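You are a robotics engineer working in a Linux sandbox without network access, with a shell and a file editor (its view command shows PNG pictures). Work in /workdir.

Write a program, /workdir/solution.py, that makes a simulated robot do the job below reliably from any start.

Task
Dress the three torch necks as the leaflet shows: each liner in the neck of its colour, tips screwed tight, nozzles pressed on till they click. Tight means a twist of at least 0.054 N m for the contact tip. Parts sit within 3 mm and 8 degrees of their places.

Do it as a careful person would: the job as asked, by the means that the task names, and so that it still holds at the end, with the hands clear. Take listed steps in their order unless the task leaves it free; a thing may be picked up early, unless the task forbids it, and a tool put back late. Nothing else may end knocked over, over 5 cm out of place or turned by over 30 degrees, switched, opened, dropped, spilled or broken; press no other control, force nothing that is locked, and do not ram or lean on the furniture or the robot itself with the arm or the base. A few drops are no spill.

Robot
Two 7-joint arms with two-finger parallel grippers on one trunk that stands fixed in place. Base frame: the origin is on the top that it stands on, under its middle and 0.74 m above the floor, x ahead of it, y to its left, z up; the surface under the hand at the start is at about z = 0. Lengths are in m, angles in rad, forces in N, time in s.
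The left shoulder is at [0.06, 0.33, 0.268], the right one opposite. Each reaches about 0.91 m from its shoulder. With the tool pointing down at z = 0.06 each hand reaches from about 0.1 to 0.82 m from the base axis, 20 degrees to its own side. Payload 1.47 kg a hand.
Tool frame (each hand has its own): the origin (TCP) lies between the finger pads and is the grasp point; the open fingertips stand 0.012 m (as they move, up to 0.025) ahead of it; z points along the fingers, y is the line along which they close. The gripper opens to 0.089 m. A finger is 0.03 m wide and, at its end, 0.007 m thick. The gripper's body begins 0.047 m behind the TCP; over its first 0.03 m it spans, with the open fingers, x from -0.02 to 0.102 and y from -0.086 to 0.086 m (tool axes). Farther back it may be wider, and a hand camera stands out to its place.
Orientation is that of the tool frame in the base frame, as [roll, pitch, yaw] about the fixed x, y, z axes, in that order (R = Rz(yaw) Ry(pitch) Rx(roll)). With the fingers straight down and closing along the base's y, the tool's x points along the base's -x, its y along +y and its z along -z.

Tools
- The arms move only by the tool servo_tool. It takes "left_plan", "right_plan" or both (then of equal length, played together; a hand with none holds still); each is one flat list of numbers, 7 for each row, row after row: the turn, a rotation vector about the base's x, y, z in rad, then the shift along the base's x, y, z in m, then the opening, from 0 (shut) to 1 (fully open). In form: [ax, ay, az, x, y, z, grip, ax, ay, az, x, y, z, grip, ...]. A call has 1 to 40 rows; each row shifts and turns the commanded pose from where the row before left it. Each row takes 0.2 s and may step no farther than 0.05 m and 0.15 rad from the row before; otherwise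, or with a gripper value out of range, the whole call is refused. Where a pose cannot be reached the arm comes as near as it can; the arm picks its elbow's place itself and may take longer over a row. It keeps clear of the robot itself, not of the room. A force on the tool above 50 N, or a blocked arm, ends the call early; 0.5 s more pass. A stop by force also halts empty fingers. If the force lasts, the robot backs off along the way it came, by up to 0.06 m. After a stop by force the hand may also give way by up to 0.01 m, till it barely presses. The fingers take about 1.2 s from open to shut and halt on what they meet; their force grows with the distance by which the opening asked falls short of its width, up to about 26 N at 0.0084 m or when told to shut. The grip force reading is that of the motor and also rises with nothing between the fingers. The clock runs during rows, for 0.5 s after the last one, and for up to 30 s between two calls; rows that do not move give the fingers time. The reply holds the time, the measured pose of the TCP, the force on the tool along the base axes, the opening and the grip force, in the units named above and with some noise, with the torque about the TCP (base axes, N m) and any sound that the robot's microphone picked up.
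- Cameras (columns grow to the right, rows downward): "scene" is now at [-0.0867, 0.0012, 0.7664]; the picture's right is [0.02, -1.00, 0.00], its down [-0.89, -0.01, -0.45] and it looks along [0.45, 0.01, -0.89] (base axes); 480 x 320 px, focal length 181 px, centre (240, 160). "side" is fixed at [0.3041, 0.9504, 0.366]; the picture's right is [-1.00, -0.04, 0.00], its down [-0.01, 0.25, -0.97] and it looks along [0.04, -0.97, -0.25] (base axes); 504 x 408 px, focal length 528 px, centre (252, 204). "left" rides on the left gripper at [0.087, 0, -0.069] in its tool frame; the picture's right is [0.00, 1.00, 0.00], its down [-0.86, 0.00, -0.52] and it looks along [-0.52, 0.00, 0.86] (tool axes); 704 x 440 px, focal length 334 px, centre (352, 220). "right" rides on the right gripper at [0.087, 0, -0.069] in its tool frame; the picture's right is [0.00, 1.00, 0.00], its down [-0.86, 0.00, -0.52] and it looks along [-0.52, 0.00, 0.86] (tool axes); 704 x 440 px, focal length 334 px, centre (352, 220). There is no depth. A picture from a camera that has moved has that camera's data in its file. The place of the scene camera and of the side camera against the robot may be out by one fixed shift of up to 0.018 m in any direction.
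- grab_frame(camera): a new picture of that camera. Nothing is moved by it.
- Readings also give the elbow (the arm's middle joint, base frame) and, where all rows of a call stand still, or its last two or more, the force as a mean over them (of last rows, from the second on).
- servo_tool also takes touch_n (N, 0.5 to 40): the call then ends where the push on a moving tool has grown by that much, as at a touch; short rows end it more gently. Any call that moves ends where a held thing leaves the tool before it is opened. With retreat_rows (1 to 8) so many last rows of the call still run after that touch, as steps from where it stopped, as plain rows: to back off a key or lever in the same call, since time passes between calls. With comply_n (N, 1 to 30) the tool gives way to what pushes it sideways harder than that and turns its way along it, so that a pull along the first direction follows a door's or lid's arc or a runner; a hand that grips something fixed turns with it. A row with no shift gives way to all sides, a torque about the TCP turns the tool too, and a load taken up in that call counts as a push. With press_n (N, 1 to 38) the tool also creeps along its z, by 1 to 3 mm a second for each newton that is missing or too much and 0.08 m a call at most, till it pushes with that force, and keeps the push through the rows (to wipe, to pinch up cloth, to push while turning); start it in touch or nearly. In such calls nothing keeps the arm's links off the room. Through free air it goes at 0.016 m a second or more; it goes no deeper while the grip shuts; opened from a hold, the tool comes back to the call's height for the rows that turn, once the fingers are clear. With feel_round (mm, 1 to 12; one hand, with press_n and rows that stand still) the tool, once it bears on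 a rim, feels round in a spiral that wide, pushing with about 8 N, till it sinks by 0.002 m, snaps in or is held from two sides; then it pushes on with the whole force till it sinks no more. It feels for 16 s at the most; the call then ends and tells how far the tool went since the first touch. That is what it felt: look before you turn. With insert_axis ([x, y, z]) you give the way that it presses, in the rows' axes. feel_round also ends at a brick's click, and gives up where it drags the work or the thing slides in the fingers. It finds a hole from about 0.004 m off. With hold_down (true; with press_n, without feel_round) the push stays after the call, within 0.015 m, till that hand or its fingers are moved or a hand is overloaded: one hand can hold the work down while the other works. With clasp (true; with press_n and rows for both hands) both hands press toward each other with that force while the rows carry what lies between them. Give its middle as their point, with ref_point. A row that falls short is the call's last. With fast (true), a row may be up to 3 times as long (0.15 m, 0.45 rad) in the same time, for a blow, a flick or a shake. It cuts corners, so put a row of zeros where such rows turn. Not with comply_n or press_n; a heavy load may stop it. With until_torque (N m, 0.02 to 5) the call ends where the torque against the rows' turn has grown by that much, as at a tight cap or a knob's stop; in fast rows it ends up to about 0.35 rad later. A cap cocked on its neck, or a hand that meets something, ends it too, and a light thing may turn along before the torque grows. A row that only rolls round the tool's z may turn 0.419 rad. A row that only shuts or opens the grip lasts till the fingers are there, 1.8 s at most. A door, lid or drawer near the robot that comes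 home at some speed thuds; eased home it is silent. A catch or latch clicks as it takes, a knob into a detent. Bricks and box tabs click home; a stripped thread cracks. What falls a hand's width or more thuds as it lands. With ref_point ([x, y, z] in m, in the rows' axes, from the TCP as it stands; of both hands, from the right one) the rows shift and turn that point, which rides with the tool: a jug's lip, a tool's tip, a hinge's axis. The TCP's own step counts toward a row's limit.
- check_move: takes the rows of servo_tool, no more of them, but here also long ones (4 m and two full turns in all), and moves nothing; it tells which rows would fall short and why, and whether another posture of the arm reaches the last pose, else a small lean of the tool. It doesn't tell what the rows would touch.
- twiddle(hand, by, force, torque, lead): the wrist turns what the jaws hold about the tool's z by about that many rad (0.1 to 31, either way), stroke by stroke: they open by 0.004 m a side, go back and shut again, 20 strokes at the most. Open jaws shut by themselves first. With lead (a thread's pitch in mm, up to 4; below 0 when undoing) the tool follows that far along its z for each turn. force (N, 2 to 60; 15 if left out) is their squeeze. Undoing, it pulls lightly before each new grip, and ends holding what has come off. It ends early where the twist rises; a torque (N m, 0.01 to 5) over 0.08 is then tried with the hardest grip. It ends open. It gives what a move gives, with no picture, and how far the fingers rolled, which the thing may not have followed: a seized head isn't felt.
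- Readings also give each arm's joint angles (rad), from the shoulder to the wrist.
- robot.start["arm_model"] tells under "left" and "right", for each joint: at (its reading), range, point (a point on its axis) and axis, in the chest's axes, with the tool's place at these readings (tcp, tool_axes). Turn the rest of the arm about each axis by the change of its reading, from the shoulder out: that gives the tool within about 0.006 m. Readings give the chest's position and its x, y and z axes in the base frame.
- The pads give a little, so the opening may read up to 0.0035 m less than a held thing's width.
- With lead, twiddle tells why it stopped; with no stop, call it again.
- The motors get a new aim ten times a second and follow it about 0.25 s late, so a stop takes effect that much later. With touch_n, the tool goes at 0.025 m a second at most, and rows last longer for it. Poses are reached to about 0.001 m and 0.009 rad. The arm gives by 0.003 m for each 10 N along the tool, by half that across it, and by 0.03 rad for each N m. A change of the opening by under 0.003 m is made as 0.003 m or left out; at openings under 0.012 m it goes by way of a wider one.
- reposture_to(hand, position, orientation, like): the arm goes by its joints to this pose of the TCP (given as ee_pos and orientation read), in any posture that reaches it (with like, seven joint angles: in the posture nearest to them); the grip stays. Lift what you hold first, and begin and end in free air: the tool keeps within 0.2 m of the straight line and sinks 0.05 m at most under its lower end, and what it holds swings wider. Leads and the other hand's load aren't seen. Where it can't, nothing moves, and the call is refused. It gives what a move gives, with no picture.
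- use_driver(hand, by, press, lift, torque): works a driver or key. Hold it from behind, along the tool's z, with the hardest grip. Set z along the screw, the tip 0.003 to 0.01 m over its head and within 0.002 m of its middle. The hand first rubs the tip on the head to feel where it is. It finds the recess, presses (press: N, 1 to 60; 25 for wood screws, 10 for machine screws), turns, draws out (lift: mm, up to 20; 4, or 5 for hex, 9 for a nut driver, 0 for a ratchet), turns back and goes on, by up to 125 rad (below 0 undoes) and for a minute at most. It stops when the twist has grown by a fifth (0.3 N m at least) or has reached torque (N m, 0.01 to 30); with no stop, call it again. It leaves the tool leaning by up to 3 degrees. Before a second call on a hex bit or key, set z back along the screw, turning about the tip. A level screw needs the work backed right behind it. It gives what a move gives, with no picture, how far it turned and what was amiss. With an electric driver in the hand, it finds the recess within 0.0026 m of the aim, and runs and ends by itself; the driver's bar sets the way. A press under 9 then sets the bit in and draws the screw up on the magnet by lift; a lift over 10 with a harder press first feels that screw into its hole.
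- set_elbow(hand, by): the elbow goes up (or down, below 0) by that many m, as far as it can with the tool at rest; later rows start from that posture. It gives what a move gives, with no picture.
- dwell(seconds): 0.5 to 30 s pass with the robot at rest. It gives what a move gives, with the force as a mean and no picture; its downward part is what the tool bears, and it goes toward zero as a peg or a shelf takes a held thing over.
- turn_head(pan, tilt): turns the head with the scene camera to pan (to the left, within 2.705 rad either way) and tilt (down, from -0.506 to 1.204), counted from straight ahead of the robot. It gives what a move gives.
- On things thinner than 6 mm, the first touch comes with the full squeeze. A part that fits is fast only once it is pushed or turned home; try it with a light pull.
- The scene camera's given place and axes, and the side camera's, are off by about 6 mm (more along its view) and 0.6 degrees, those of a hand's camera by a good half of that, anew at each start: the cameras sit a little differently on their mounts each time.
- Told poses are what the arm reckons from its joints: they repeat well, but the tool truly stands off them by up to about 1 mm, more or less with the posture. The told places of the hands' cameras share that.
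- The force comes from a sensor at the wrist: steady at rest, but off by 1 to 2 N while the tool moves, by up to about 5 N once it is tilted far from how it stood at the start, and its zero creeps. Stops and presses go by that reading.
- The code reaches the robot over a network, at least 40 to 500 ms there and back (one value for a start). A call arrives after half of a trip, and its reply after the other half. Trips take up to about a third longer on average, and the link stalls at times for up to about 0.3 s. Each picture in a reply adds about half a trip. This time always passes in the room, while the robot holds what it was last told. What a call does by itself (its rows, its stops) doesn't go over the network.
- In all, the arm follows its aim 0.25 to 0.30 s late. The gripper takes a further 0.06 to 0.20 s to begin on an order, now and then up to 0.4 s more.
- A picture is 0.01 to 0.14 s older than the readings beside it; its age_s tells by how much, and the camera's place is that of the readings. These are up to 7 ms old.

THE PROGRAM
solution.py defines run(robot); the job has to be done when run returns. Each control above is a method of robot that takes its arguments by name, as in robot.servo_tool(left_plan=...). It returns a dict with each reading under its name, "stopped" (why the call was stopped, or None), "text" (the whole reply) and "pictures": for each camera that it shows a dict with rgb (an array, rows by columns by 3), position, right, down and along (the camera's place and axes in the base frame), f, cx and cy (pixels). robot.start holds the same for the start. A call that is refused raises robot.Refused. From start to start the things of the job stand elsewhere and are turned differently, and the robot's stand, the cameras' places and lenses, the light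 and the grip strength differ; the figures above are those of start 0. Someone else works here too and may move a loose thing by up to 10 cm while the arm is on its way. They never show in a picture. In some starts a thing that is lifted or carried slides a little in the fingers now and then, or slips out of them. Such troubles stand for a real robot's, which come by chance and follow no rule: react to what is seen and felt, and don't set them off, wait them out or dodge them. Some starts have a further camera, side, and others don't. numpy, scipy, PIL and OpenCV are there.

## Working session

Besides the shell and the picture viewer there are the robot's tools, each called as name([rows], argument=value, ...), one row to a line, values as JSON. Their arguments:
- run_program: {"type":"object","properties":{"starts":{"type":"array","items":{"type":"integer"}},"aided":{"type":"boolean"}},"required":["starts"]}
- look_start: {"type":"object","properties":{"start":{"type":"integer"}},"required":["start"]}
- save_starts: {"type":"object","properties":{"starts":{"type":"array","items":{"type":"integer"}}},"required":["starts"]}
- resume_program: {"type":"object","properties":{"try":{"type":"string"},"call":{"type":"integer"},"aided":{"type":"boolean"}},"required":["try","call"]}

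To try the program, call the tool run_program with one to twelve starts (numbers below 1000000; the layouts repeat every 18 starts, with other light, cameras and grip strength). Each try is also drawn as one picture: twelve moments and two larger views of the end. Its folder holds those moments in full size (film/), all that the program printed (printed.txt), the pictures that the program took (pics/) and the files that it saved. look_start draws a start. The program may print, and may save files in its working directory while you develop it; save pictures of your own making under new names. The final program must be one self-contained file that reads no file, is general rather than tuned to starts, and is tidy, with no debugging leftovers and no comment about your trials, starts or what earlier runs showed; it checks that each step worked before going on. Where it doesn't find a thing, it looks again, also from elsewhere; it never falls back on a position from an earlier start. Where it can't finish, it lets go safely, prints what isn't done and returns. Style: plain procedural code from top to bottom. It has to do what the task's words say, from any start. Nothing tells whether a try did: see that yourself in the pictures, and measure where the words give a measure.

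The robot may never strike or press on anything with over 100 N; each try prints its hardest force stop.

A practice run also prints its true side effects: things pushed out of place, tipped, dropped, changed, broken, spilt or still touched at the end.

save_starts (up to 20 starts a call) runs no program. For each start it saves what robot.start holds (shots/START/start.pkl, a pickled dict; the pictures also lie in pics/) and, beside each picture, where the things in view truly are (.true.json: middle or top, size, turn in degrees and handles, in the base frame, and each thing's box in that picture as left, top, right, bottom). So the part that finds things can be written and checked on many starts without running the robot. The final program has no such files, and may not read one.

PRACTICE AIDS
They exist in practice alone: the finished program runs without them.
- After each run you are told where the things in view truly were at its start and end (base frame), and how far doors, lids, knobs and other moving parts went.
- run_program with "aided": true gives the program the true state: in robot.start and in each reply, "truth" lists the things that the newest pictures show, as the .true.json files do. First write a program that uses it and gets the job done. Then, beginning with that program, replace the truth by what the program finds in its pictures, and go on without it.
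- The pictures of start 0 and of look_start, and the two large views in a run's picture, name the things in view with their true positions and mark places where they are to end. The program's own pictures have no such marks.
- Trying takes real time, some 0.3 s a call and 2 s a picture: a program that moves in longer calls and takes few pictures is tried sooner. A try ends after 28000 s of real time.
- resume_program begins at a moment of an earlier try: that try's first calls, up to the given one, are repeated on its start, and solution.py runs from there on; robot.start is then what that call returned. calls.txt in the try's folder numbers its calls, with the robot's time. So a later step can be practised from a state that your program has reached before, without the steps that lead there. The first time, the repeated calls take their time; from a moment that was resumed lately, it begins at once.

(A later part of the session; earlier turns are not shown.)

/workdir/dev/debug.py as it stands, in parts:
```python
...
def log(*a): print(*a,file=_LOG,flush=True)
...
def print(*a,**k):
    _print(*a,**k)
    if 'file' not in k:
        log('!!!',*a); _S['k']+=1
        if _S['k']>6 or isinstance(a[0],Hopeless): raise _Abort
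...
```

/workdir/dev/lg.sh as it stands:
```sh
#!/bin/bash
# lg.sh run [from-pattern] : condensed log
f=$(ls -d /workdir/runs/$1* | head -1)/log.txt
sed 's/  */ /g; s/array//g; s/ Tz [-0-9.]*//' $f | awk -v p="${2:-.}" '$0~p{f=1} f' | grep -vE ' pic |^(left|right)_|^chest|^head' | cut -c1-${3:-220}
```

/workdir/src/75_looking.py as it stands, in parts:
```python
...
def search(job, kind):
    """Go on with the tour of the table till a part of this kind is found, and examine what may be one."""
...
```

```bash
cd /workdir; grep -n -B22 -A10 'passed its limit' runs/024_start58/log.txt | cut -c1-330; echo; grep -h "press_n': 25\|press_n': 35" runs/024_*/log.txt runs/019_*/log.txt | cut -c1-170
```

```text
830-  637 pic left
831-  638 pic right
832-   gauge fit 0.33 in tool [-1.5 -0.1 49.8] [ 0.028 -0.    -1.   ] moved [-2.  -0.1 -2.3] foot [242.8   2.5 177.3] [-0.029 -0.008  1.   ] bias {'l': array([0.5, 0.8, 0.3]), 'r': array([0.1, 1.1, 1.1])} | truth d=[-1.  -1.3 -0.3] tilt 0 yaw 103.0 z [0.177, 0.231]
833-  640 servo l 1446.4 [240.1   0.4 209.7] F [-0.9, 0.2, -0.8] Tz 0.02 w 0.0257 {'touch_n': 5} e [ 0.2 -0.5 -0. ] [-1. -2.  0.]  
834-  641 pic left
835-  642 pic right
836-   gauge fit 0.39 in tool [-1.4 -0.2 50.2] [ 0.022  0.002 -1.   ] moved [ 0.1 -0.1  0.4] foot [240.5   1.1 159.7] [0.003 0.004 1.   ] bias {'l': array([0.3, 0.9, 0.2]), 'r': array([-0. ,  1.2,  1.2])} | truth d=[-1.6 -1.2 -0.7] tilt 2 yaw 103.0 z [0.159, 0.214]
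837-  644 servo l 1449.2 [239.9   0.6 209.2] F [-0.9, -0.1, -1.0] Tz 0.02 w 0.0257 {'touch_n': 5} e [ 0.  -0.2 -1. ] [-3.  3.  0.]  
838-  645 servo l 1456.2 [240.5   0.1 168.1] F [-1.0, -0.1, 0.3] Tz 0.01 w 0.0257 {'touch_n': 3} e [ 0.6 -0.7  9.1] [-2.  1.  0.]  ['stopped in row 30 (left hand): the force on the tool changed by as much as was asked; the commanded pose now l']
839-  646 servo l 1460.5 [241.6   0.6 159.1] F [-0.7, -0.8, -0.4] Tz 0.02 w 0.0257 {'press_n': 8, 'feel_round': 3} e [ 1.7 -0.2 -9. ] [3. 2. 0.]  ['the left tool went since the first touch: [0.0017, 0.0008, -0.0084]', 'stopped in row 5 (left hand): it sank and bears again, or is held from two sides; the commanded pose is now th'
840-   lowered to [242.1   1.6 109.1] | truth d=[-1.1 -1.6 26.9] tilt 2 yaw 103.0 z [0.109, 0.164]
841-  647 servo l 1462.5 [241.8   0.5 159. ] F [-2.1, 1.5, 4.0] Tz 0.01 w 0.0257 {'press_n': 6} e [ 0.2 -0.1 -0.1] [ 1.  2. -1.]  
842-  648 servo l 1464.5 [241.7   0.6 159. ] F [-0.9, -0.3, -0.2] Tz 0.01 w 0.038  e [-0.1  0.1  0. ] [ 0. -0.  1.]  
843-finish left nozzle red
844-  649 servo l 1466.3 [241.3   0.9 216. ] F [-0.9, -0.3, -0.4] Tz 0.01 w 0.038  e [-0.5  0.4 -2. ] [-1. -1.  0.]  
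845-  650 pic left
846-  651 pic right
847-   lift 5.0 | truth d=[ 0.5 -1.7  5. ] tilt 2 yaw 103.0 z [0.109, 0.164]
848-push_home left nozzle red 0.005033444362273359
849-  652 servo l 1470.3 [239.9   0.8 199. ] F [-0.7, -0.3, -0.2] Tz 0.02 w 0.038 {'touch_n': 6} e [ 0.8 -0.2 -0.4] [-0. -1.  1.]  
850-  653 servo l 1472.0 [239.8   0.7 199.9] F [-0.8, -0.2, -0.2] Tz 0.01 w 0.0139  e [ 0.7 -0.3  0.5] [-0. -1.  1.]  
851-  654 servo l 1474.5 [240.2   0.8 188.2] F [-0.8, 0.0, 0.3] Tz 0.02 w 0.0139 {'touch_n': 3} e [ 1.1 -0.2  7.8] [-0. -1.  1.]  ['stopped in row 8 (left hand): the force on the tool changed by as much as was asked; the commanded pose now li']
852:  655 servo l 1476.2 [240.8  -0.5 183.2] F [-1.2, 0.2, 0.2] Tz 0.02 w 0.0139 {'press_n': 25} e [ 1.7 -1.5 -5. ] [-2. -6. -1.]  ['heard: snap', 'stopped in row 5 (left hand): the force on the tool passed its limit at 50 N (the readings are from after the ']
853-  656 servo l 1477.9 [241.2  -0.8 213.3] F [-0.9, -0.2, -0.4] Tz 0.0 w 0.0139  e [ 0.4 -0.3  0.1] [-3. -1. -0.]  
854-  657 servo l 1479.6 [241.2  -0.8 213.1] F [-1.0, -0.2, -0.3] Tz 0.01 w 0.0399  e [ 0.4 -0.3 -0.1] [-2. -0. -0.]  
855-  658 servo l 1480.7 [241.   -0.2 218.4] F [-0.9, -0.3, -0.3] Tz 0.01 w 0.0399  e [0.2 0.3 0.3] [-2. -0. -0.]  
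856-  659 pic left
857-  660 pic right
858-   lift 0.1 | truth d=[ 0.5 -2.7  1. ] tilt 5 yaw 102.0 z [0.103, 0.16]
859-===== nozzle yellow after call 660 cpu 130 wall 1580
860-pick nozzle
861-   plan nozzle [ 249. -320.] ('pass', 'right', 5.3, 'tilt 18')
862-  661 repos l 1485.0 [241.1   0.3 370.6] F [-0.8, -0.2, -0.2] Tz 0.02 w 0.0399  e [0.  0.  0.6] [-5. -3. -2.]  

  613 servo r 1335.3 [241.2 -12.6 183.5] F [-2.5, -6.1, 26.3] Tz 0.01 w 0.0157 {'press_n': 25} e [ 1.5  2.9 -7.1] [-3. -9. -2.]  ['heard: snap']
  682 servo r 1450.8 [241.2 -98.1 182.9] F [-3.9, -6.0, 24.9] Tz 0.02 w 0.016 {'press_n': 25} e [ 1.8  2.3 -7.8] [-1. -5. -0.]  ['heard: snap']
  797 servo r 1669.3 [ 241.6 -183.8  183. ] F [-2.8, -4.1, 22.6] Tz 0.0 w 0.0157 {'press_n': 25} e [ 2.   1.3 -8. ] [ 0. -3. -1.]  ['heard: snap']
  711 servo r 1587.0 [344.5  35.4 182.6] F [-0.8, -6.2, 24.4] Tz 0.09 w 0.016 {'press_n': 25} e [ 4.5  0.7 -5.3] [  3. -10.  -5.]  ['heard: snap']
  778 servo l 1725.6 [341.8 -51.8 182.2] F [-7.0, 11.4, 31.8] Tz 0.0 w 0.0137 {'press_n': 25} e [ 1.9 -2.4 -1.7] [-22.  -5.  -4.]  
  787 servo l 1741.2 [342.3 -53.3 182.6] F [-5.6, 7.7, 35.3] Tz 0.01 w 0.0157 {'press_n': 35.0} e [ 2.7 -4.  -0.7] [15. -8.  9.]  
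  851 servo r 1865.4 [ 343.  -133.2  182.4] F [-4.6, -3.8, 25.3] Tz 0.0 w 0.0151 {'press_n': 25} e [ 3.4  2.1 -6.6] [-1. -3.  1.]  ['heard: snap']
  615 servo r 1386.5 [291.6 -13.7 182.7] F [-3.0, -7.0, 24.1] Tz 0.01 w 0.0159 {'press_n': 25} e [ 2.3  1.7 -6.7] [ 5. -6. -2.]  ['heard: snap']
  683 servo r 1521.0 [292.2 -98.7 182.7] F [-3.4, -6.3, 25.0] Tz -0.01 w 0.0156 {'press_n': 25} e [ 2.3  1.4 -6.8] [-1. -9. -2.]  ['heard: snap']
  772 servo l 1705.4 [ 291.5 -187.9  182.9] F [-2.1, 7.4, 23.9] Tz 0.01 w 0.0152 {'press_n': 25} e [ 1.1 -2.6 -6.5] [-6. -5.  2.]  ['heard: snap']
  555 servo l 1123.4 [342.  133.7 183.1] F [-4.1, 5.4, 23.8] Tz 0.02 w 0.0131 {'press_n': 25} e [ 3.2 -1.3 -5.6] [-3. -7.  6.]  ['heard: snap']
  627 servo r 1241.6 [342.3  47.3 181.2] F [-2.2, -4.0, 23.0] Tz 0.02 w 0.0157 {'press_n': 25} e [ 1.  -1.3 -7.6] [-1.  3. -1.]  ['heard: snap']
  716 servo l 1398.7 [341.9 -38.1 182.5] F [-1.7, 4.7, 25.4] Tz -0.01 w 0.0152 {'press_n': 25} e [ 3.4 -3.3 -0.9] [-8. -2.  0.]  
  725 servo l 1411.6 [340.5 -37.7 182.1] F [-5.2, 9.0, 34.7] Tz 0.02 w 0.016 {'press_n': 35.0} e [ 1.9 -3.   0.8] [6. 1. 1.]  
  634 servo l 1203.3 [341.9  33.5 183.4] F [-4.4, 5.0, 24.8] Tz 0.03 w 0.0156 {'press_n': 25} e [ 1.8 -1.7 -7.4] [-1. -9. -0.]  ['heard: snap']
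  699 servo l 1299.7 [342.2 -51.9 183.4] F [-3.1, 6.2, 25.3] Tz 0.02 w 0.0161 {'press_n': 25} e [ 1.9 -1.9 -7.7] [-5. -3. -0.]  ['heard: snap']
  762 servo r 1395.5 [ 342.7 -134.4  182.5] F [-3.8, -5.0, 25.5] Tz -0.02 w 0.0161 {'press_n': 25} e [ 2.2  1.3 -8.4] [-4. -9.  0.]  ['heard: snap']
  592 servo r 1358.0 [241.2  86.4 182. ] F [-0.7, -8.2, 24.9] Tz 0.04 w 0.0165 {'press_n': 25} e [ 1.9  1.8 -8. ] [  6. -10.   0.]  ['heard: snap']
  655 servo l 1476.2 [240.8  -0.5 183.2] F [-1.2, 0.2, 0.2] Tz 0.02 w 0.0139 {'press_n': 25} e [ 1.7 -1.5 -5. ] [-2. -6. -1.]  ['heard: snap', 'stopped in row 5 (left han
  716 servo l 1592.6 [239.3 -87.8 182.8] F [-4.5, 4.9, 24.5] Tz 0.05 w 0.0152 {'press_n': 25} e [ 0.1 -3.7 -5.3] [-7. -5.  2.]  ['heard: snap']
  657 servo l 1240.3 [342.2  33.1 182.9] F [-4.7, 5.9, 24.6] Tz 0.03 w 0.0165 {'press_n': 25} e [ 2.7 -1.5 -8.1] [-1. -0. -0.]  ['heard: snap']
  740 servo l 1374.5 [341.7 -52.3 183.1] F [-5.0, 6.0, 25.8] Tz 0.05 w 0.0155 {'press_n': 25} e [ 2.1 -2.1 -7.5] [ 2. -7.  1.]  ['heard: snap']
  807 servo l 1494.3 [ 340.7 -138.5  183.9] F [-4.5, 5.0, 26.5] Tz 0.03 w 0.0107 {'press_n': 25} e [ 1.2 -3.5 -3. ] [-13. -10.  -0.]  ['heard: snap']
  565 servo r 1213.4 [292.3 -12.4 183. ] F [-4.7, -6.3, 24.0] Tz 0.0 w 0.0161 {'press_n': 25} e [ 2.   2.5 -7.9] [ 3. -6.  0.]  ['heard: snap']
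  624 servo r 1316.3 [292.6 -97.7 183. ] F [-5.8, -5.1, 26.0] Tz -0.02 w 0.0161 {'press_n': 25} e [ 1.6  2.1 -7.6] [-2. -3.  0.]  ['heard: snap']
  720 servo l 1496.1 [ 293.3 -186.5  183.1] F [-2.7, 7.1, 25.2] Tz -0.01 w 0.0161 {'press_n': 25} e [ 2.5 -1.8 -6.6] [-5. -3. -0.]  ['heard: snap']
  604 servo r 1228.4 [342.7  37.3 183.4] F [-4.6, -8.5, 25.5] Tz -0.04 w 0.0161 {'press_n': 25} e [ 2.5  2.1 -6.9] [-6. -2.  1.]  ['heard: snap']
  668 servo r 1333.7 [342.2 -48.2 183.1] F [-4.7, -7.3, 25.5] Tz 0.0 w 0.0156 {'press_n': 25} e [ 1.6  1.5 -6.6] [ 0. -7. -2.]  ['heard: snap']
  758 servo l 1490.0 [ 341.4 -136.   182.7] F [-2.1, 6.6, 24.7] Tz -0.01 w 0.0156 {'press_n': 25} e [ 1.6 -1.8 -7.8] [ 1. -7.  2.]  ['heard: snap']
  577 servo r 1261.0 [293.7  36.6 182.4] F [-4.8, -7.3, 25.1] Tz 0.01 w 0.0158 {'press_n': 25} e [ 2.3  2.  -7.5] [ 3. -7.  0.]  ['heard: snap']
  633 servo l 1372.6 [292.9 -52.5 183.2] F [-3.5, 5.8, 23.9] Tz 0.01 w 0.0158 {'press_n': 25} e [ 2.  -2.3 -5.9] [-3. -4.  2.]  ['heard: snap']
  723 servo l 1542.9 [ 291.8 -137.1  182.9] F [-4.5, 7.0, 24.7] Tz 0.03 w 0.0158 {'press_n': 25} e [ 1.7 -2.1 -6.3] [-4. -1.  0.]  ['heard: snap']
  618 servo l 1503.9 [294.6  32.1 183.1] F [-0.5, 6.8, 25.3] Tz -0.01 w 0.0157 {'press_n': 25} e [ 3.8 -2.  -5.8] [-6. -8.  3.]  ['heard: snap']
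  702 servo l 1670.3 [294.4 -51.8 183.3] F [-2.3, 9.0, 25.0] Tz -0.03 w 0.0163 {'press_n': 25} e [ 3.9 -1.2 -5.8] [-1. -3. -0.]  ['heard: snap']
  773 servo l 1812.6 [ 291.6 -138.1  183.2] F [-3.3, 6.8, 25.0] Tz 0.04 w 0.0157 {'press_n': 25} e [ 1.  -2.2 -7.7] [-6. -6. -0.]  ['heard: snap']
  564 servo r 1236.8 [342.4 -63.4 183.4] F [-7.0, -5.2, 24.4] Tz -0.04 w 0.016 {'press_n': 25} e [ 2.3  1.3 -5.3] [ 0. -5. -4.]  ['heard: snap']
  625 servo l 1352.0 [ 342.2 -152.4  184.1] F [-4.3, 6.3, 24.7] Tz 0.01 w 0.0108 {'press_n': 25} e [ 1.7 -3.  -5.3] [-13. -12.   2.]  ['heard: snap']
  688 servo l 1457.1 [ 341.7 -237.   183.4] F [-5.6, 7.8, 24.7] Tz 0.05 w 0.0156 {'press_n': 25} e [ 1.  -2.6 -7.7] [-11.  -7.  -2.]  ['heard: snap']
  611 servo r 1353.4 [293.1  86.4 182.9] F [-3.7, -6.8, 24.7] Tz 0.01 w 0.0165 {'press_n': 25} e [ 2.7  1.6 -8.3] [-1. -4. -1.]  ['heard: snap']
  672 servo l 1478.4 [292.5  -1.5 183.1] F [-0.9, 7.8, 25.1] Tz -0.03 w 0.0155 {'press_n': 25} e [ 3.  -1.9 -5.7] [-3. -5.  2.]  ['heard: snap']
  771 servo l 1712.0 [290.9 -87.4 182.8] F [-2.1, 5.8, 23.8] Tz -0.01 w 0.0155 {'press_n': 25} e [ 1.3 -2.3 -8.1] [-1. -3. -0.]  ['heard: snap']
  625 servo l 1183.7 [342.4  33.9 183.4] F [-5.0, 6.6, 25.2] Tz 0.05 w 0.016 {'press_n': 25} e [ 1.7 -1.4 -7.7] [-5. -5.  2.]  ['heard: snap']
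  690 servo l 1293.8 [344.  -51.2 183.2] F [-2.6, 8.2, 24.7] Tz 0.0 w 0.016 {'press_n': 25} e [ 2.8 -1.5 -8.1] [-1. -9.  2.]  ['heard: snap']
  770 servo l 1442.7 [ 341.1 -138.1  183.5] F [-0.6, 8.0, 25.0] Tz -0.01 w 0.0157 {'press_n': 25} e [ 4.  -1.9 -6.8] [ -3. -13.   2.]  ['heard: snap']
  625 servo r 1433.7 [341.4 137.5 183.6] F [-4.3, -6.6, 25.3] Tz -0.03 w 0.016 {'press_n': 25} e [ 1.   2.3 -7.3] [ 5. -6.  1.]  ['heard: snap']
  684 servo l 1550.5 [342.8  48.4 182.6] F [-4.5, 5.2, 25.4] Tz 0.0 w 0.0156 {'press_n': 25} e [ 1.8 -2.3 -7. ] [  2. -12.  -3.]  ['heard: snap']
  768 servo l 1715.5 [343.3 -36.5 182.9] F [-5.0, 6.2, 25.3] Tz 0.02 w 0.0156 {'press_n': 25} e [ 2.2 -2.5 -7.7] [-4. -9.  2.]  ['heard: snap']
  569 servo r 1156.2 [289.9  37.7 183.6] F [-3.6, -7.4, 25.5] Tz -0.03 w 0.0164 {'press_n': 25} e [ 2.1  1.9 -6.9] [ 9. -1. -2.]  ['heard: snap']
  632 servo l 1255.2 [291.7 -50.7 182.4] F [-4.2, 6.9, 24.8] Tz 0.01 w 0.016 {'press_n': 25} e [ 1.6 -2.  -6.4] [-3. -3.  0.]  ['heard: snap']
  693 servo l 1349.5 [ 291.4 -136.5  182.7] F [-3.5, 6.6, 24.2] Tz 0.02 w 0.0156 {'press_n': 25} e [ 1.3 -3.  -7.2] [-7. -5. -0.]  ['heard: snap']
  551 servo r 1158.1 [341.7 136.9 182.8] F [-3.6, -7.1, 25.0] Tz 0.0 w 0.016 {'press_n': 25} e [ 1.3  1.8 -7.5] [ 6. -5.  0.]  ['heard: snap']
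  608 servo l 1253.8 [341.9  48.6 182.8] F [-6.5, 5.7, 25.4] Tz 0.03 w 0.016 {'press_n': 25} e [ 1.6 -1.6 -7.9] [ 3. -7. -1.]  ['heard: snap']
  675 servo r 1367.1 [341.7 -35.7 182.6] F [-3.0, -3.7, 24.7] Tz 0.0 w 0.0109 {'press_n': 25} e [ 1.7 -0.9 -8.3] [ 4. -2.  2.]  ['heard: snap']
  552 servo l 1316.8 [341.4 -65.9 181.9] F [-3.5, 5.9, 24.0] Tz 0.03 w 0.0158 {'press_n': 25} e [ 1.8 -1.5 -8. ] [-4. -3.  0.]  ['heard: snap']
  609 servo l 1437.3 [ 339.9 -152.5  182.5] F [-3.7, 6.2, 24.8] Tz 0.04 w 0.0158 {'press_n': 25} e [ 0.4 -2.8 -7.2] [-8. -2.  2.]  ['heard: snap']
  740 servo r 1709.4 [ 343.9 -235.2  182.5] F [-7.1, -2.9, 25.5] Tz -0.02 w 0.0151 {'press_n': 25} e [ 3.   0.8 -5.8] [ 2. -6.  3.]  ['heard: snap']
  563 servo l 1218.2 [241.8  83.5 182.7] F [-4.7, 6.9, 25.2] Tz 0.0 w 0.0164 {'press_n': 25} e [ 1.8 -1.9 -8.2] [-2. -0. -0.]  ['heard: snap']
  623 servo r 1321.4 [241.5   2.8 182.9] F [-2.6, -5.2, 25.0] Tz -0.02 w 0.0152 {'press_n': 25} e [ 1.4  3.1 -6.3] [ 8.  1. -2.]  ['heard: snap']
  692 servo r 1440.8 [242.3 -83.6 182.8] F [-3.0, -6.3, 25.4] Tz -0.02 w 0.0156 {'press_n': 25} e [ 1.8  1.8 -6.5] [ 5. -6. -1.]  ['heard: snap']
  588 servo r 1352.0 [291.7 -13.5 182.9] F [-4.5, -6.8, 24.4] Tz -0.01 w 0.0156 {'press_n': 25} e [ 1.8  1.7 -7.8] [ 4. -1. -1.]  ['heard: snap']
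  651 servo r 1485.0 [292.4 -98.4 182.6] F [-4.0, -6.0, 23.8] Tz 0.0 w 0.0152 {'press_n': 25} e [ 2.9  1.8 -8.1] [ 5. -5. -0.]  ['heard: snap']
  632 servo r 1249.9 [293.   36.7 182.9] F [-2.1, -6.4, 25.0] Tz -0.02 w 0.016 {'press_n': 25} e [ 2.5  1.9 -7.7] [  5. -11.  -1.]  ['heard: snap']
  692 servo l 1345.5 [292.7 -51.6 182.7] F [-4.4, 8.9, 27.3] Tz -0.03 w 0.0165 {'press_n': 25} e [ 2.6 -2.2 -8. ] [2. 0. 1.]  ['heard: snap']
  750 servo l 1438.5 [ 291.8 -136.8  182.8] F [-4.8, 7.1, 24.9] Tz -0.01 w 0.0157 {'press_n': 25} e [ 1.4 -2.2 -8. ] [-1. -5. -0.]  ['heard: snap']
  561 servo r 1221.0 [341.7 -63.6 181.9] F [-4.7, -6.8, 25.2] Tz -0.02 w 0.0158 {'press_n': 25} e [ 2.   1.5 -5.6] [ 2. -8. -2.]  ['heard: snap']
  621 servo l 1332.3 [ 341.1 -151.7  183.1] F [-2.2, 6.1, 24.0] Tz 0.01 w 0.0152 {'press_n': 25} e [ 0.9 -1.6 -5.7] [-6. -6.  1.]  ['heard: snap']
  682 servo l 1438.0 [ 341.9 -236.7  183.1] F [-1.5, 7.9, 24.7] Tz -0.03 w 0.0158 {'press_n': 25} e [ 1.2 -1.9 -6.3] [-6. -5.  2.]  ['heard: snap']
```

```bash
cd /workdir; grep -h -B3 -A8 "first touch.*heard: snap" runs/0*/log.txt | cut -c1-230 | grep -v pic | head -60; python3 - <<'E'
import glob,re
T=[]
for d in sorted(glob.glob('/workdir/runs/0[12]*')):
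    try: L=open(d+'/log.txt').read().split('\n')
    except: continue
    for i,l in enumerate(L):
        if l.startswith('push_home') and 'nozzle' in l:
            pre=re.search(r'tilt (\d+)',L[i-1])
            for x in L[i+1:i+16]:
                m=re.search(r'lift.*tilt (\d+)',x)
                if m: T.append((int(m.group(1)),int(pre.group(1)) if pre else -1)); break
import collections; print(sorted(collections.Counter(t[0] for t in T).items()),sorted(collections.Counter(t[1] for t in T).items()))
E
```

```text
   gauge fit 0.41 in tool [-1.8 -0.3 51.8] [ 0.035  0.008 -0.999] moved [ 0.3 -0.1 -0.1] foot [340.7 -49.5 160.3] [0.017 0.001 1.   ] bias {'l': array([ 1.6, -1. ,  0.4]), 'r': array([-0.1,  0.6, -1. ])} | truth d=[-2.2  0.5  0.7]
  767 servo l 1685.7 [338.7 -49.  211.4] F [0.5, 0.5, -0.6] Tz 0.0 w 0.0256 {'touch_n': 5} e [-0.9  0.3 -0.2] [-2. -1.  1.]  
  768 servo l 1692.8 [340.  -49.6 168.2] F [0.3, 0.4, -0.9] Tz -0.02 w 0.0256 {'touch_n': 3} e [ 0.4 -0.3  8.7] [-2. -1.  1.]  ['stopped in row 31 (left hand): the force on the tool changed by as much as was asked; the commanded p
  769 servo l 1708.8 [340.7 -51.3 153.7] F [0.6, 0.2, -0.3] Tz -0.02 w 0.0248 {'press_n': 8, 'feel_round': 3} e [  1.1  -2.  -14.5] [ 21.   6. -34.]  ['the left tool went since the first touch: [0.0013, -0.0016, -0.0091]', 'heard:
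   lowered to [342.  -51.1 102.3] | truth d=[-2.   0.1 29.7] tilt 3 yaw -73.0 z [0.104, 0.16]
  770 servo l 1710.7 [340.8 -51.3 153.7] F [-1.6, 3.0, 5.5] Tz -0.02 w 0.0248 {'press_n': 6} e [0.1 0.  0. ] [-0.  2.  0.]  
  771 servo l 1712.6 [340.8 -51.3 153.6] F [0.0, 0.5, -0.2] Tz -0.01 w 0.0364  e [ 0.   0.  -0.1] [0. 0. 0.]  
finish left nozzle red
  772 servo l 1714.7 [340.6 -51.3 214.9] F [0.0, 0.4, -0.2] Tz -0.03 w 0.0364  e [-0.2  0.  -3.2] [ 0. -2. -0.]  
   lift 0.6 | truth d=[-1.2 -0.8  1. ] tilt 3 yaw -73.0 z [0.104, 0.16]
--
   gauge fit 0.40 in tool [-0.7 -0.3 53.6] [-0.003  0.009 -1.   ] moved [-0.  -0.2  0.4] foot [339.8 -35.  160. ] [0.011 0.008 1.   ] bias {'l': array([ 1.1,  0.1, -0.1]), 'r': array([ 0.1,  0.4, -1.5])} | truth d=[-1.1 -0.2 -0. ]
  705 servo l 1367.5 [337.7 -35.8 214.3] F [0.4, 0.3, -0.8] Tz -0.02 w 0.0248 {'touch_n': 5} e [-0.  -0.3  0.4] [-0. -1. -1.]  
  706 servo l 1374.3 [338.3 -35.6 171. ] F [0.6, 0.3, -0.1] Tz -0.02 w 0.0237 {'touch_n': 3} e [ 0.6 -0.1  9.8] [-0. -1. -1.]  ['stopped in row 31 (left hand): the force on the tool changed by as much as was asked; the commanded p
  707 servo l 1384.8 [337.  -33.2 164.7] F [3.2, 1.1, -1.6] Tz 0.0 w 0.0232 {'press_n': 8, 'feel_round': 3} e [-0.7  2.3 -6.3] [-16.  -7.   5.]  ['the left tool went since the first touch: [-0.0014, 0.0025, -0.0052]', 'heard: snap
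   lowered to [339.3 -33.6 111. ] | truth d=[-0.3 -0.4 21. ] tilt 4 yaw 118.0 z [0.104, 0.16]
  708 servo l 1386.5 [337.  -33.7 164.6] F [1.6, 2.5, 4.7] Tz 0.0 w 0.0232 {'press_n': 6} e [ 0.  -0.5 -0.1] [ 0. -2. -0.]  
  709 servo l 1388.2 [337.  -33.7 164.5] F [0.7, 0.4, -0.4] Tz -0.02 w 0.0355  e [ 0.   0.  -0.1] [1. 0. 0.]  
finish left nozzle yellow
  710 servo l 1389.9 [335.1 -33.6 214.8] F [0.4, 0.2, -0.1] Tz -0.03 w 0.0355  e [-1.9  0.1 -3.3] [0. 0. 0.]  
   lift 0.6 | truth d=[-0.6  0.9  1. ] tilt 4 yaw 118.0 z [0.104, 0.16]
[(0, 42), (1, 39), (2, 7), (3, 2), (5, 1)] [(0, 28), (1, 36), (2, 17), (3, 3), (4, 6), (5, 1)]
```

```bash
cd /workdir; dev/lg.sh 024_start27 '===== blue liner' 200 | head -70; grep -B12 -A2 'fell short;' runs/024_start19/log.txt | cut -c1-330
```

```text
===== blue liner blue after call 31 cpu 9 wall 53
pick blue liner
examine
 32 repos r 67.2 [ 400.5 -168.5 300.2] F [0.1, 0.5, 0.0] w 0.0887 e [0.4 0.9 0.2] [-3. 0. 7.] 
 33 repos r 69.2 [300. 65. 190.2] F [0.1, 0.1, -0.1] w 0.0887 e [ 0. -0. 0.2] [-1. -1. 6.] 
 34 repos r 70.5 [299.7 65.3 119.9] F [0.0, 0.2, 0.1] w 0.0887 e [-0.3 0.3 -0.4] [-3. 0. 2.] 
 36 repos r 74.6 [289.1 23.5 121. ] F [-0.3, 0.3, 0.1] w 0.0887 e [ 0.2 -0.1 0.7] [-0. 2. -4.] 
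 free fit 0.61 [315.9 36.8 3.1] [-0.02 1. 0.05] | truth d=[ 89.1 163.2 25.9] tilt 0 yaw -90.0 z [0.004, 0.054]
 plan blue liner [316. 37.] None
 plan blue liner [316. 37.] None
!!! the blue liner can't be got at; trying again
make_safe
 38 servo r 85.1 [288.6 23.5 160. ] F [0.0, 0.5, -0.2] w 0.0887 {'touch_n': 15} e [-0.5 0. -1. ] [-0. 0. 2.] 
pick blue liner
scan [341. -50. 0.] 3 0
 39 repos r 88.7 [239.1 8.9 161.4] F [-0.3, 0.3, -0.1] w 0.0887 e [-0.1 0. 0.2] [-1. 1. 2.] 
 plan blue liner [316. 37.] None
 plan blue liner [316. 37.] None
!!! the blue liner can't be got at; trying again
make_safe
 41 servo r 98.8 [228.8 14.3 200.6] F [-0.3, 0.1, -0.2] w 0.0887 {'touch_n': 15} e [-0.8 -0.1 0.7] [-0. -0. 1.] 
 42 repos r 101.6 [ 411. -168.3 234. ] F [-0.1, 0.2, 0.1] w 0.0887 e [-0.6 0.9 0.1] [ 3. -1. -0.] 
 43 repos r 103.6 [ 434.8 -426.4 268.9] F [-0.3, 0.2, 0.1] w 0.0887 e [-0.4 0.3 0.6] [ 2. -0. -4.] 
 44 repos r 105.7 [ 290.3 -638.4 303.7] F [-0.4, 0.6, -0.6] w 0.0887 e [-0.7 0. 0.1] [-3. -3. -4.] 
 45 repos r 107.5 [ 47.4 -709.1 340.4] F [0.3, 0.4, -0.1] w 0.0887 e [-1.7 1. 0.4] [-0. -4. 0.] 
pick blue liner
scan [ 321. -125. 10.] 1 0
 46 repos r 110.4 [ 320.1 -581. 292.6] F [-0.1, 0.2, -0.3] w 0.0887 e [-0.1 1.7 -0. ] [-1. -2. -2.] 
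 47 repos r 113.3 [ 399.1 -309.6 244. ] F [0.2, 0.1, -0.2] w 0.0887 e [-0.4 0.1 0.1] [ 3. -0. -1.] 
 48 repos r 115.3 [256.6 -88.1 194.7] F [-0.1, 0.3, 0.1] w 0.0887 e [-0.3 -0.2 -0.5] [-2. -0. -0.] 
 part diffuser [ 287.2 -311.4 10. ] yaw 140 rise 0.00 seen 0.45 fit 0.23 | truth d=[145.8 317.4 -3. ] tilt 0 yaw -79.0 z [0.0, 0.014]
 plan blue liner [316. 37.] None
 plan blue liner [316. 37.] None
!!! the blue liner can't be got at; trying again
make_safe
 50 servo r 125.8 [256.2 -87.3 234.8] F [-0.1, 0.0, -0.3] w 0.0887 {'touch_n': 15} e [0.6 0.2 0.1] [ 3. 2. -3.] 
 51 repos r 128.7 [ 395.9 -308.7 272.3] F [0.0, 0.1, 0.1] w 0.0887 e [-0.4 0.5 0.5] [ 2. -0. -0.] 
 52 repos r 130.8 [ 318.4 -579.8 307.1] F [0.0, 0.0, 0.1] w 0.0887 e [-0.2 0.2 0.4] [ 1. -3. -3.] 
 53 repos r 133.6 [ 50. -709.8 339.9] F [-0.2, 0.1, -0.1] w 0.0887 e [ 0.9 0.3 -0.1] [2. 1. 1.] 
pick blue liner
scan [321. 30. 10.] 1 0
 54 repos l 136.6 [354. 586.3 291.2] F [-0.1, 0.1, 0.0] w 0.0887 e [ 0.6 -0.2 0.1] [ 2. 2. -4.] 
 55 repos l 138.6 [447.7 265.7 242.3] F [-0.2, -0.2, 0.0] w 0.0887 e [-0.4 -1. -0.3] [ 2. -3. -3.] 
 56 repos l 140.8 [256.7 -6.4 195.3] F [-0.4, 0.2, 0.3] w 0.0887 e [-0.2 0. 0.1] [ 2. 3. -2.] 
 part blue liner [409.3 204.1 29. ] yaw 0 rise 1.00 seen 0.60 fit 0.37 | truth d=[-4.3 -4.1 0. ] tilt 0 yaw -90.0 z [0.004, 0.054]
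examine
 58 repos l 145.5 [394. 178.1 146.6] F [-0.1, 0.1, 0.3] w 0.0887 e [ 0.5 -0.3 -0.2] [ 0. 4. -2.] 
 60 repos l 150.6 [437.9 197.2 147. ] F [-0.6, 0.3, 0.1] w 0.0887 e [-0. 0.4 0.2] [ 1. -2. 2.] 
 part nozzle [368.8 227.7 12.8] yaw -28 rise 0.00 seen 0.27 fit 0.06 | truth d=[-144.8 -239.7 0.2] tilt 90 yaw 87.0 z [0.0, 0.026]
 free fit 0.77 [405.5 199.4 26.8] [0.01 0.02 1. ] | truth d=[-0.5 0.6 2.2] tilt 0 yaw -90.0 z [0.004, 0.054]
 plan blue liner [405. 199.] ('fit', 'left', 0.2, 'tilt 0')
 62 servo l 154.8 [437.8 197.1 146.9] F [-0.6, 0.4, 0.1] w 0.0187 e [-0.1 0.3 0.1] [ 1. -2. 2.] 
 63 repos l 156.2 [404.4 199.1 117.5] F [-0.3, -0.1, 0.3] w 0.0187 e [-0.8 0.2 -0.2] [ 3. -1. -1.] 
 part red liner [406.5 149.8 29. ] yaw 0 rise 1.00 seen 0.86 fit 1.00 | truth d=[-1.5 0.2 0. ] tilt 0 yaw -90.0 z [0.004, 0.054]
 part blue liner [406.5 199.7 29. ] yaw 0 rise 1.00 seen 0.75 fit 0.95 | truth d=[-1.5 0.3 0. ] tilt 0 yaw -90.0 z [0.004, 0.054]
 part ring [222.4 2.7 6. ] yaw 0 rise 1.00 seen 0.32 fit 0.11 | truth d=[236.6 71.3 -0. ] tilt 0 yaw -49.0 z [0.0, 0.012]
 plan blue liner [406. 200.] ('fit', 'left', 0.2, 'tilt 0')
 65 servo l 158.5 [406. 199.7 107.7] F [-0.3, 0.3, 0.2] w 0.0184 e [-0.5 -0. -0. ] [ 4. 1. -1.] 
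 67 servo l 161.6 [406.7 199.3 63. ] F [-0.1, -0.1, -0.2] w 0.0184 {'touch_n': 5} e [ 0.2 -0.4 0.3] [ 3. -1. -1.] 
 68 servo l 163.3 [406.2 199.5 62.9] F [-0.3, 0.2, 0.1] w 0.0049 e [-0.3 -0.2 0.2] [ 3. -1. -1.] 
 69 servo l 165.1 [406.8 199.6 87. ] F [-0.4, 0.3, 0.1] w 0.0049 e [ 0.3 -0.1 0.3] [ 3. -1. -1.] 
 70 servo l 166.8 [406.1 200.1 142.5] F [0.1, 0.3, 0.4] w 0.0049 e [-0.4 0.4 0.8] [ 3. -1. -1.] 
bring_to_neck left blue liner blue
 71 repos l 168.7 [406.1 200.1 240.4] F [-0.3, -0.1, 0.0] w 0.0049 e [-0.3 0.2 0.4] [-1. -0. 1.] 
 72 repos l 172.4 [340.5 35.4 206.1] F [0.0, 0.3, 0.2] w 0.0049 e [-0.2 -0. 0.2] [ 2. -2. 4.] 
 73 repos r 175.8 [ 330.8 -613.6 290.1] F [0.0, 0.1, -0.3] w 0.0887 e [-1.3 -1. -0. ] [-3. -0. 1.] 
 74 repos r 178.3 [ 469.1 -348.7 250.2] F [-0.1, 0.0, -0.3] w 0.0887 e [-0.2 -1.3 -0.5] [-1. 2. -4.] 
 75 repos r 180.9 [395.4 -60. 217.6] F [0.1, 0.1, -0.6] w 0.0887 e [ 0.6 -1.4 0.1] [-0. 1. 1.] 
set_on left blue
 gauge fit 0.86 in tool [-1. -0.1 58.4] [ 0.022 0.002 -1. ] moved [-1.2 -0.1 -0.5] foot [343. 35.1 147.8] [-0.024 0. 1. ] bias {'l': ([ 1.3, -0.2, 0.2]), 'r': ([0.2, 1.1, 0.2])} | truth d=[-0.4 -0.2 -
  236 servo l 398.8 [138.9 -30.5  84.3] F [0.4, -0.1, 0.2] Tz 0.0 w 0.0196  e [0.6 0.3 0.2] [ 1.  0. -2.]  
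bring_to_neck left diffuser blue
  237 repos l 400.5 [138.4 -30.4 190.6] F [0.5, 0.0, -0.1] Tz 0.0 w 0.0196  e [0.2 0.2 0.6] [-0.  0.  1.]  
  238 repos l 402.3 [239.4 -14.8 190.9] F [0.4, -0.3, -0.2] Tz -0.01 w 0.0196  e [ 0.6 -0.1 -0.2] [ 1. -2. -1.]  
  239 repos r 410.1 [  21.2 -582.7  532.1] F [0.3, -0.4, 0.0] Tz -0.02 w 0.0888  e [ 0.2  0.2 -0.2] [-4.  2. -2.] [-2.86 -0.55  0.46  1.51 -2.68 -1.65  2.27] 
  240 reposture_to REFUSED it found no way there; nothing moved
  241 servo r 414.0 [ 217.2 -623.3  826.2] F [-0.1, 0.0, 0.1] Tz 0.03 w 0.0888  e [ 0.4 -0.3 -0.6] [ 4. -2. -2.]  
  242 servo r 417.4 [ -17.  -370.4  942.9] F [0.7, 0.4, 0.2] Tz -0.01 w 0.0888  e [-0.1 -1.5 -0.3] [-2. -1. -1.]  
  243 servo r 421.2 [-141.9 -457.4  572.5] F [-0.4, -0.2, -0.1] Tz 0.05 w 0.0888  e [-0.7 -1.2 -0. ] [-3. -1.  0.]  
  244 reposture_to REFUSED it found no way there; nothing moved
  245 servo r 425.0 [ -20.5 -677.1  858.3] F [0.0, 0.1, 0.3] Tz 0.01 w 0.0888  e [-0.4 -1.8  0.1] [5. 0. 2.]  
  246 servo r 426.9 [  43.7 -679.9  880.6] F [0.0, 0.2, -0.2] Tz 0.02 w 0.0888  e [-5.6  1.  -1.5] [-16.  37.  11.] [-3.08 -0.25  0.67  0.54 -2.46 -1.01  2.92] ['right hand out of reach, approached as far as the arm can: row 5 (row 5: joint 1 at its end (1 is at the shoul']
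!!! the right arm fell short; trying again
make_safe
  247 servo l 429.4 [238.8 -14.5 231.2] F [0.5, -0.2, -0.2] Tz -0.01 w 0.0196 {'touch_n': 15} e [-0.2  0.4  0.2] [0. 0. 0.]  
```

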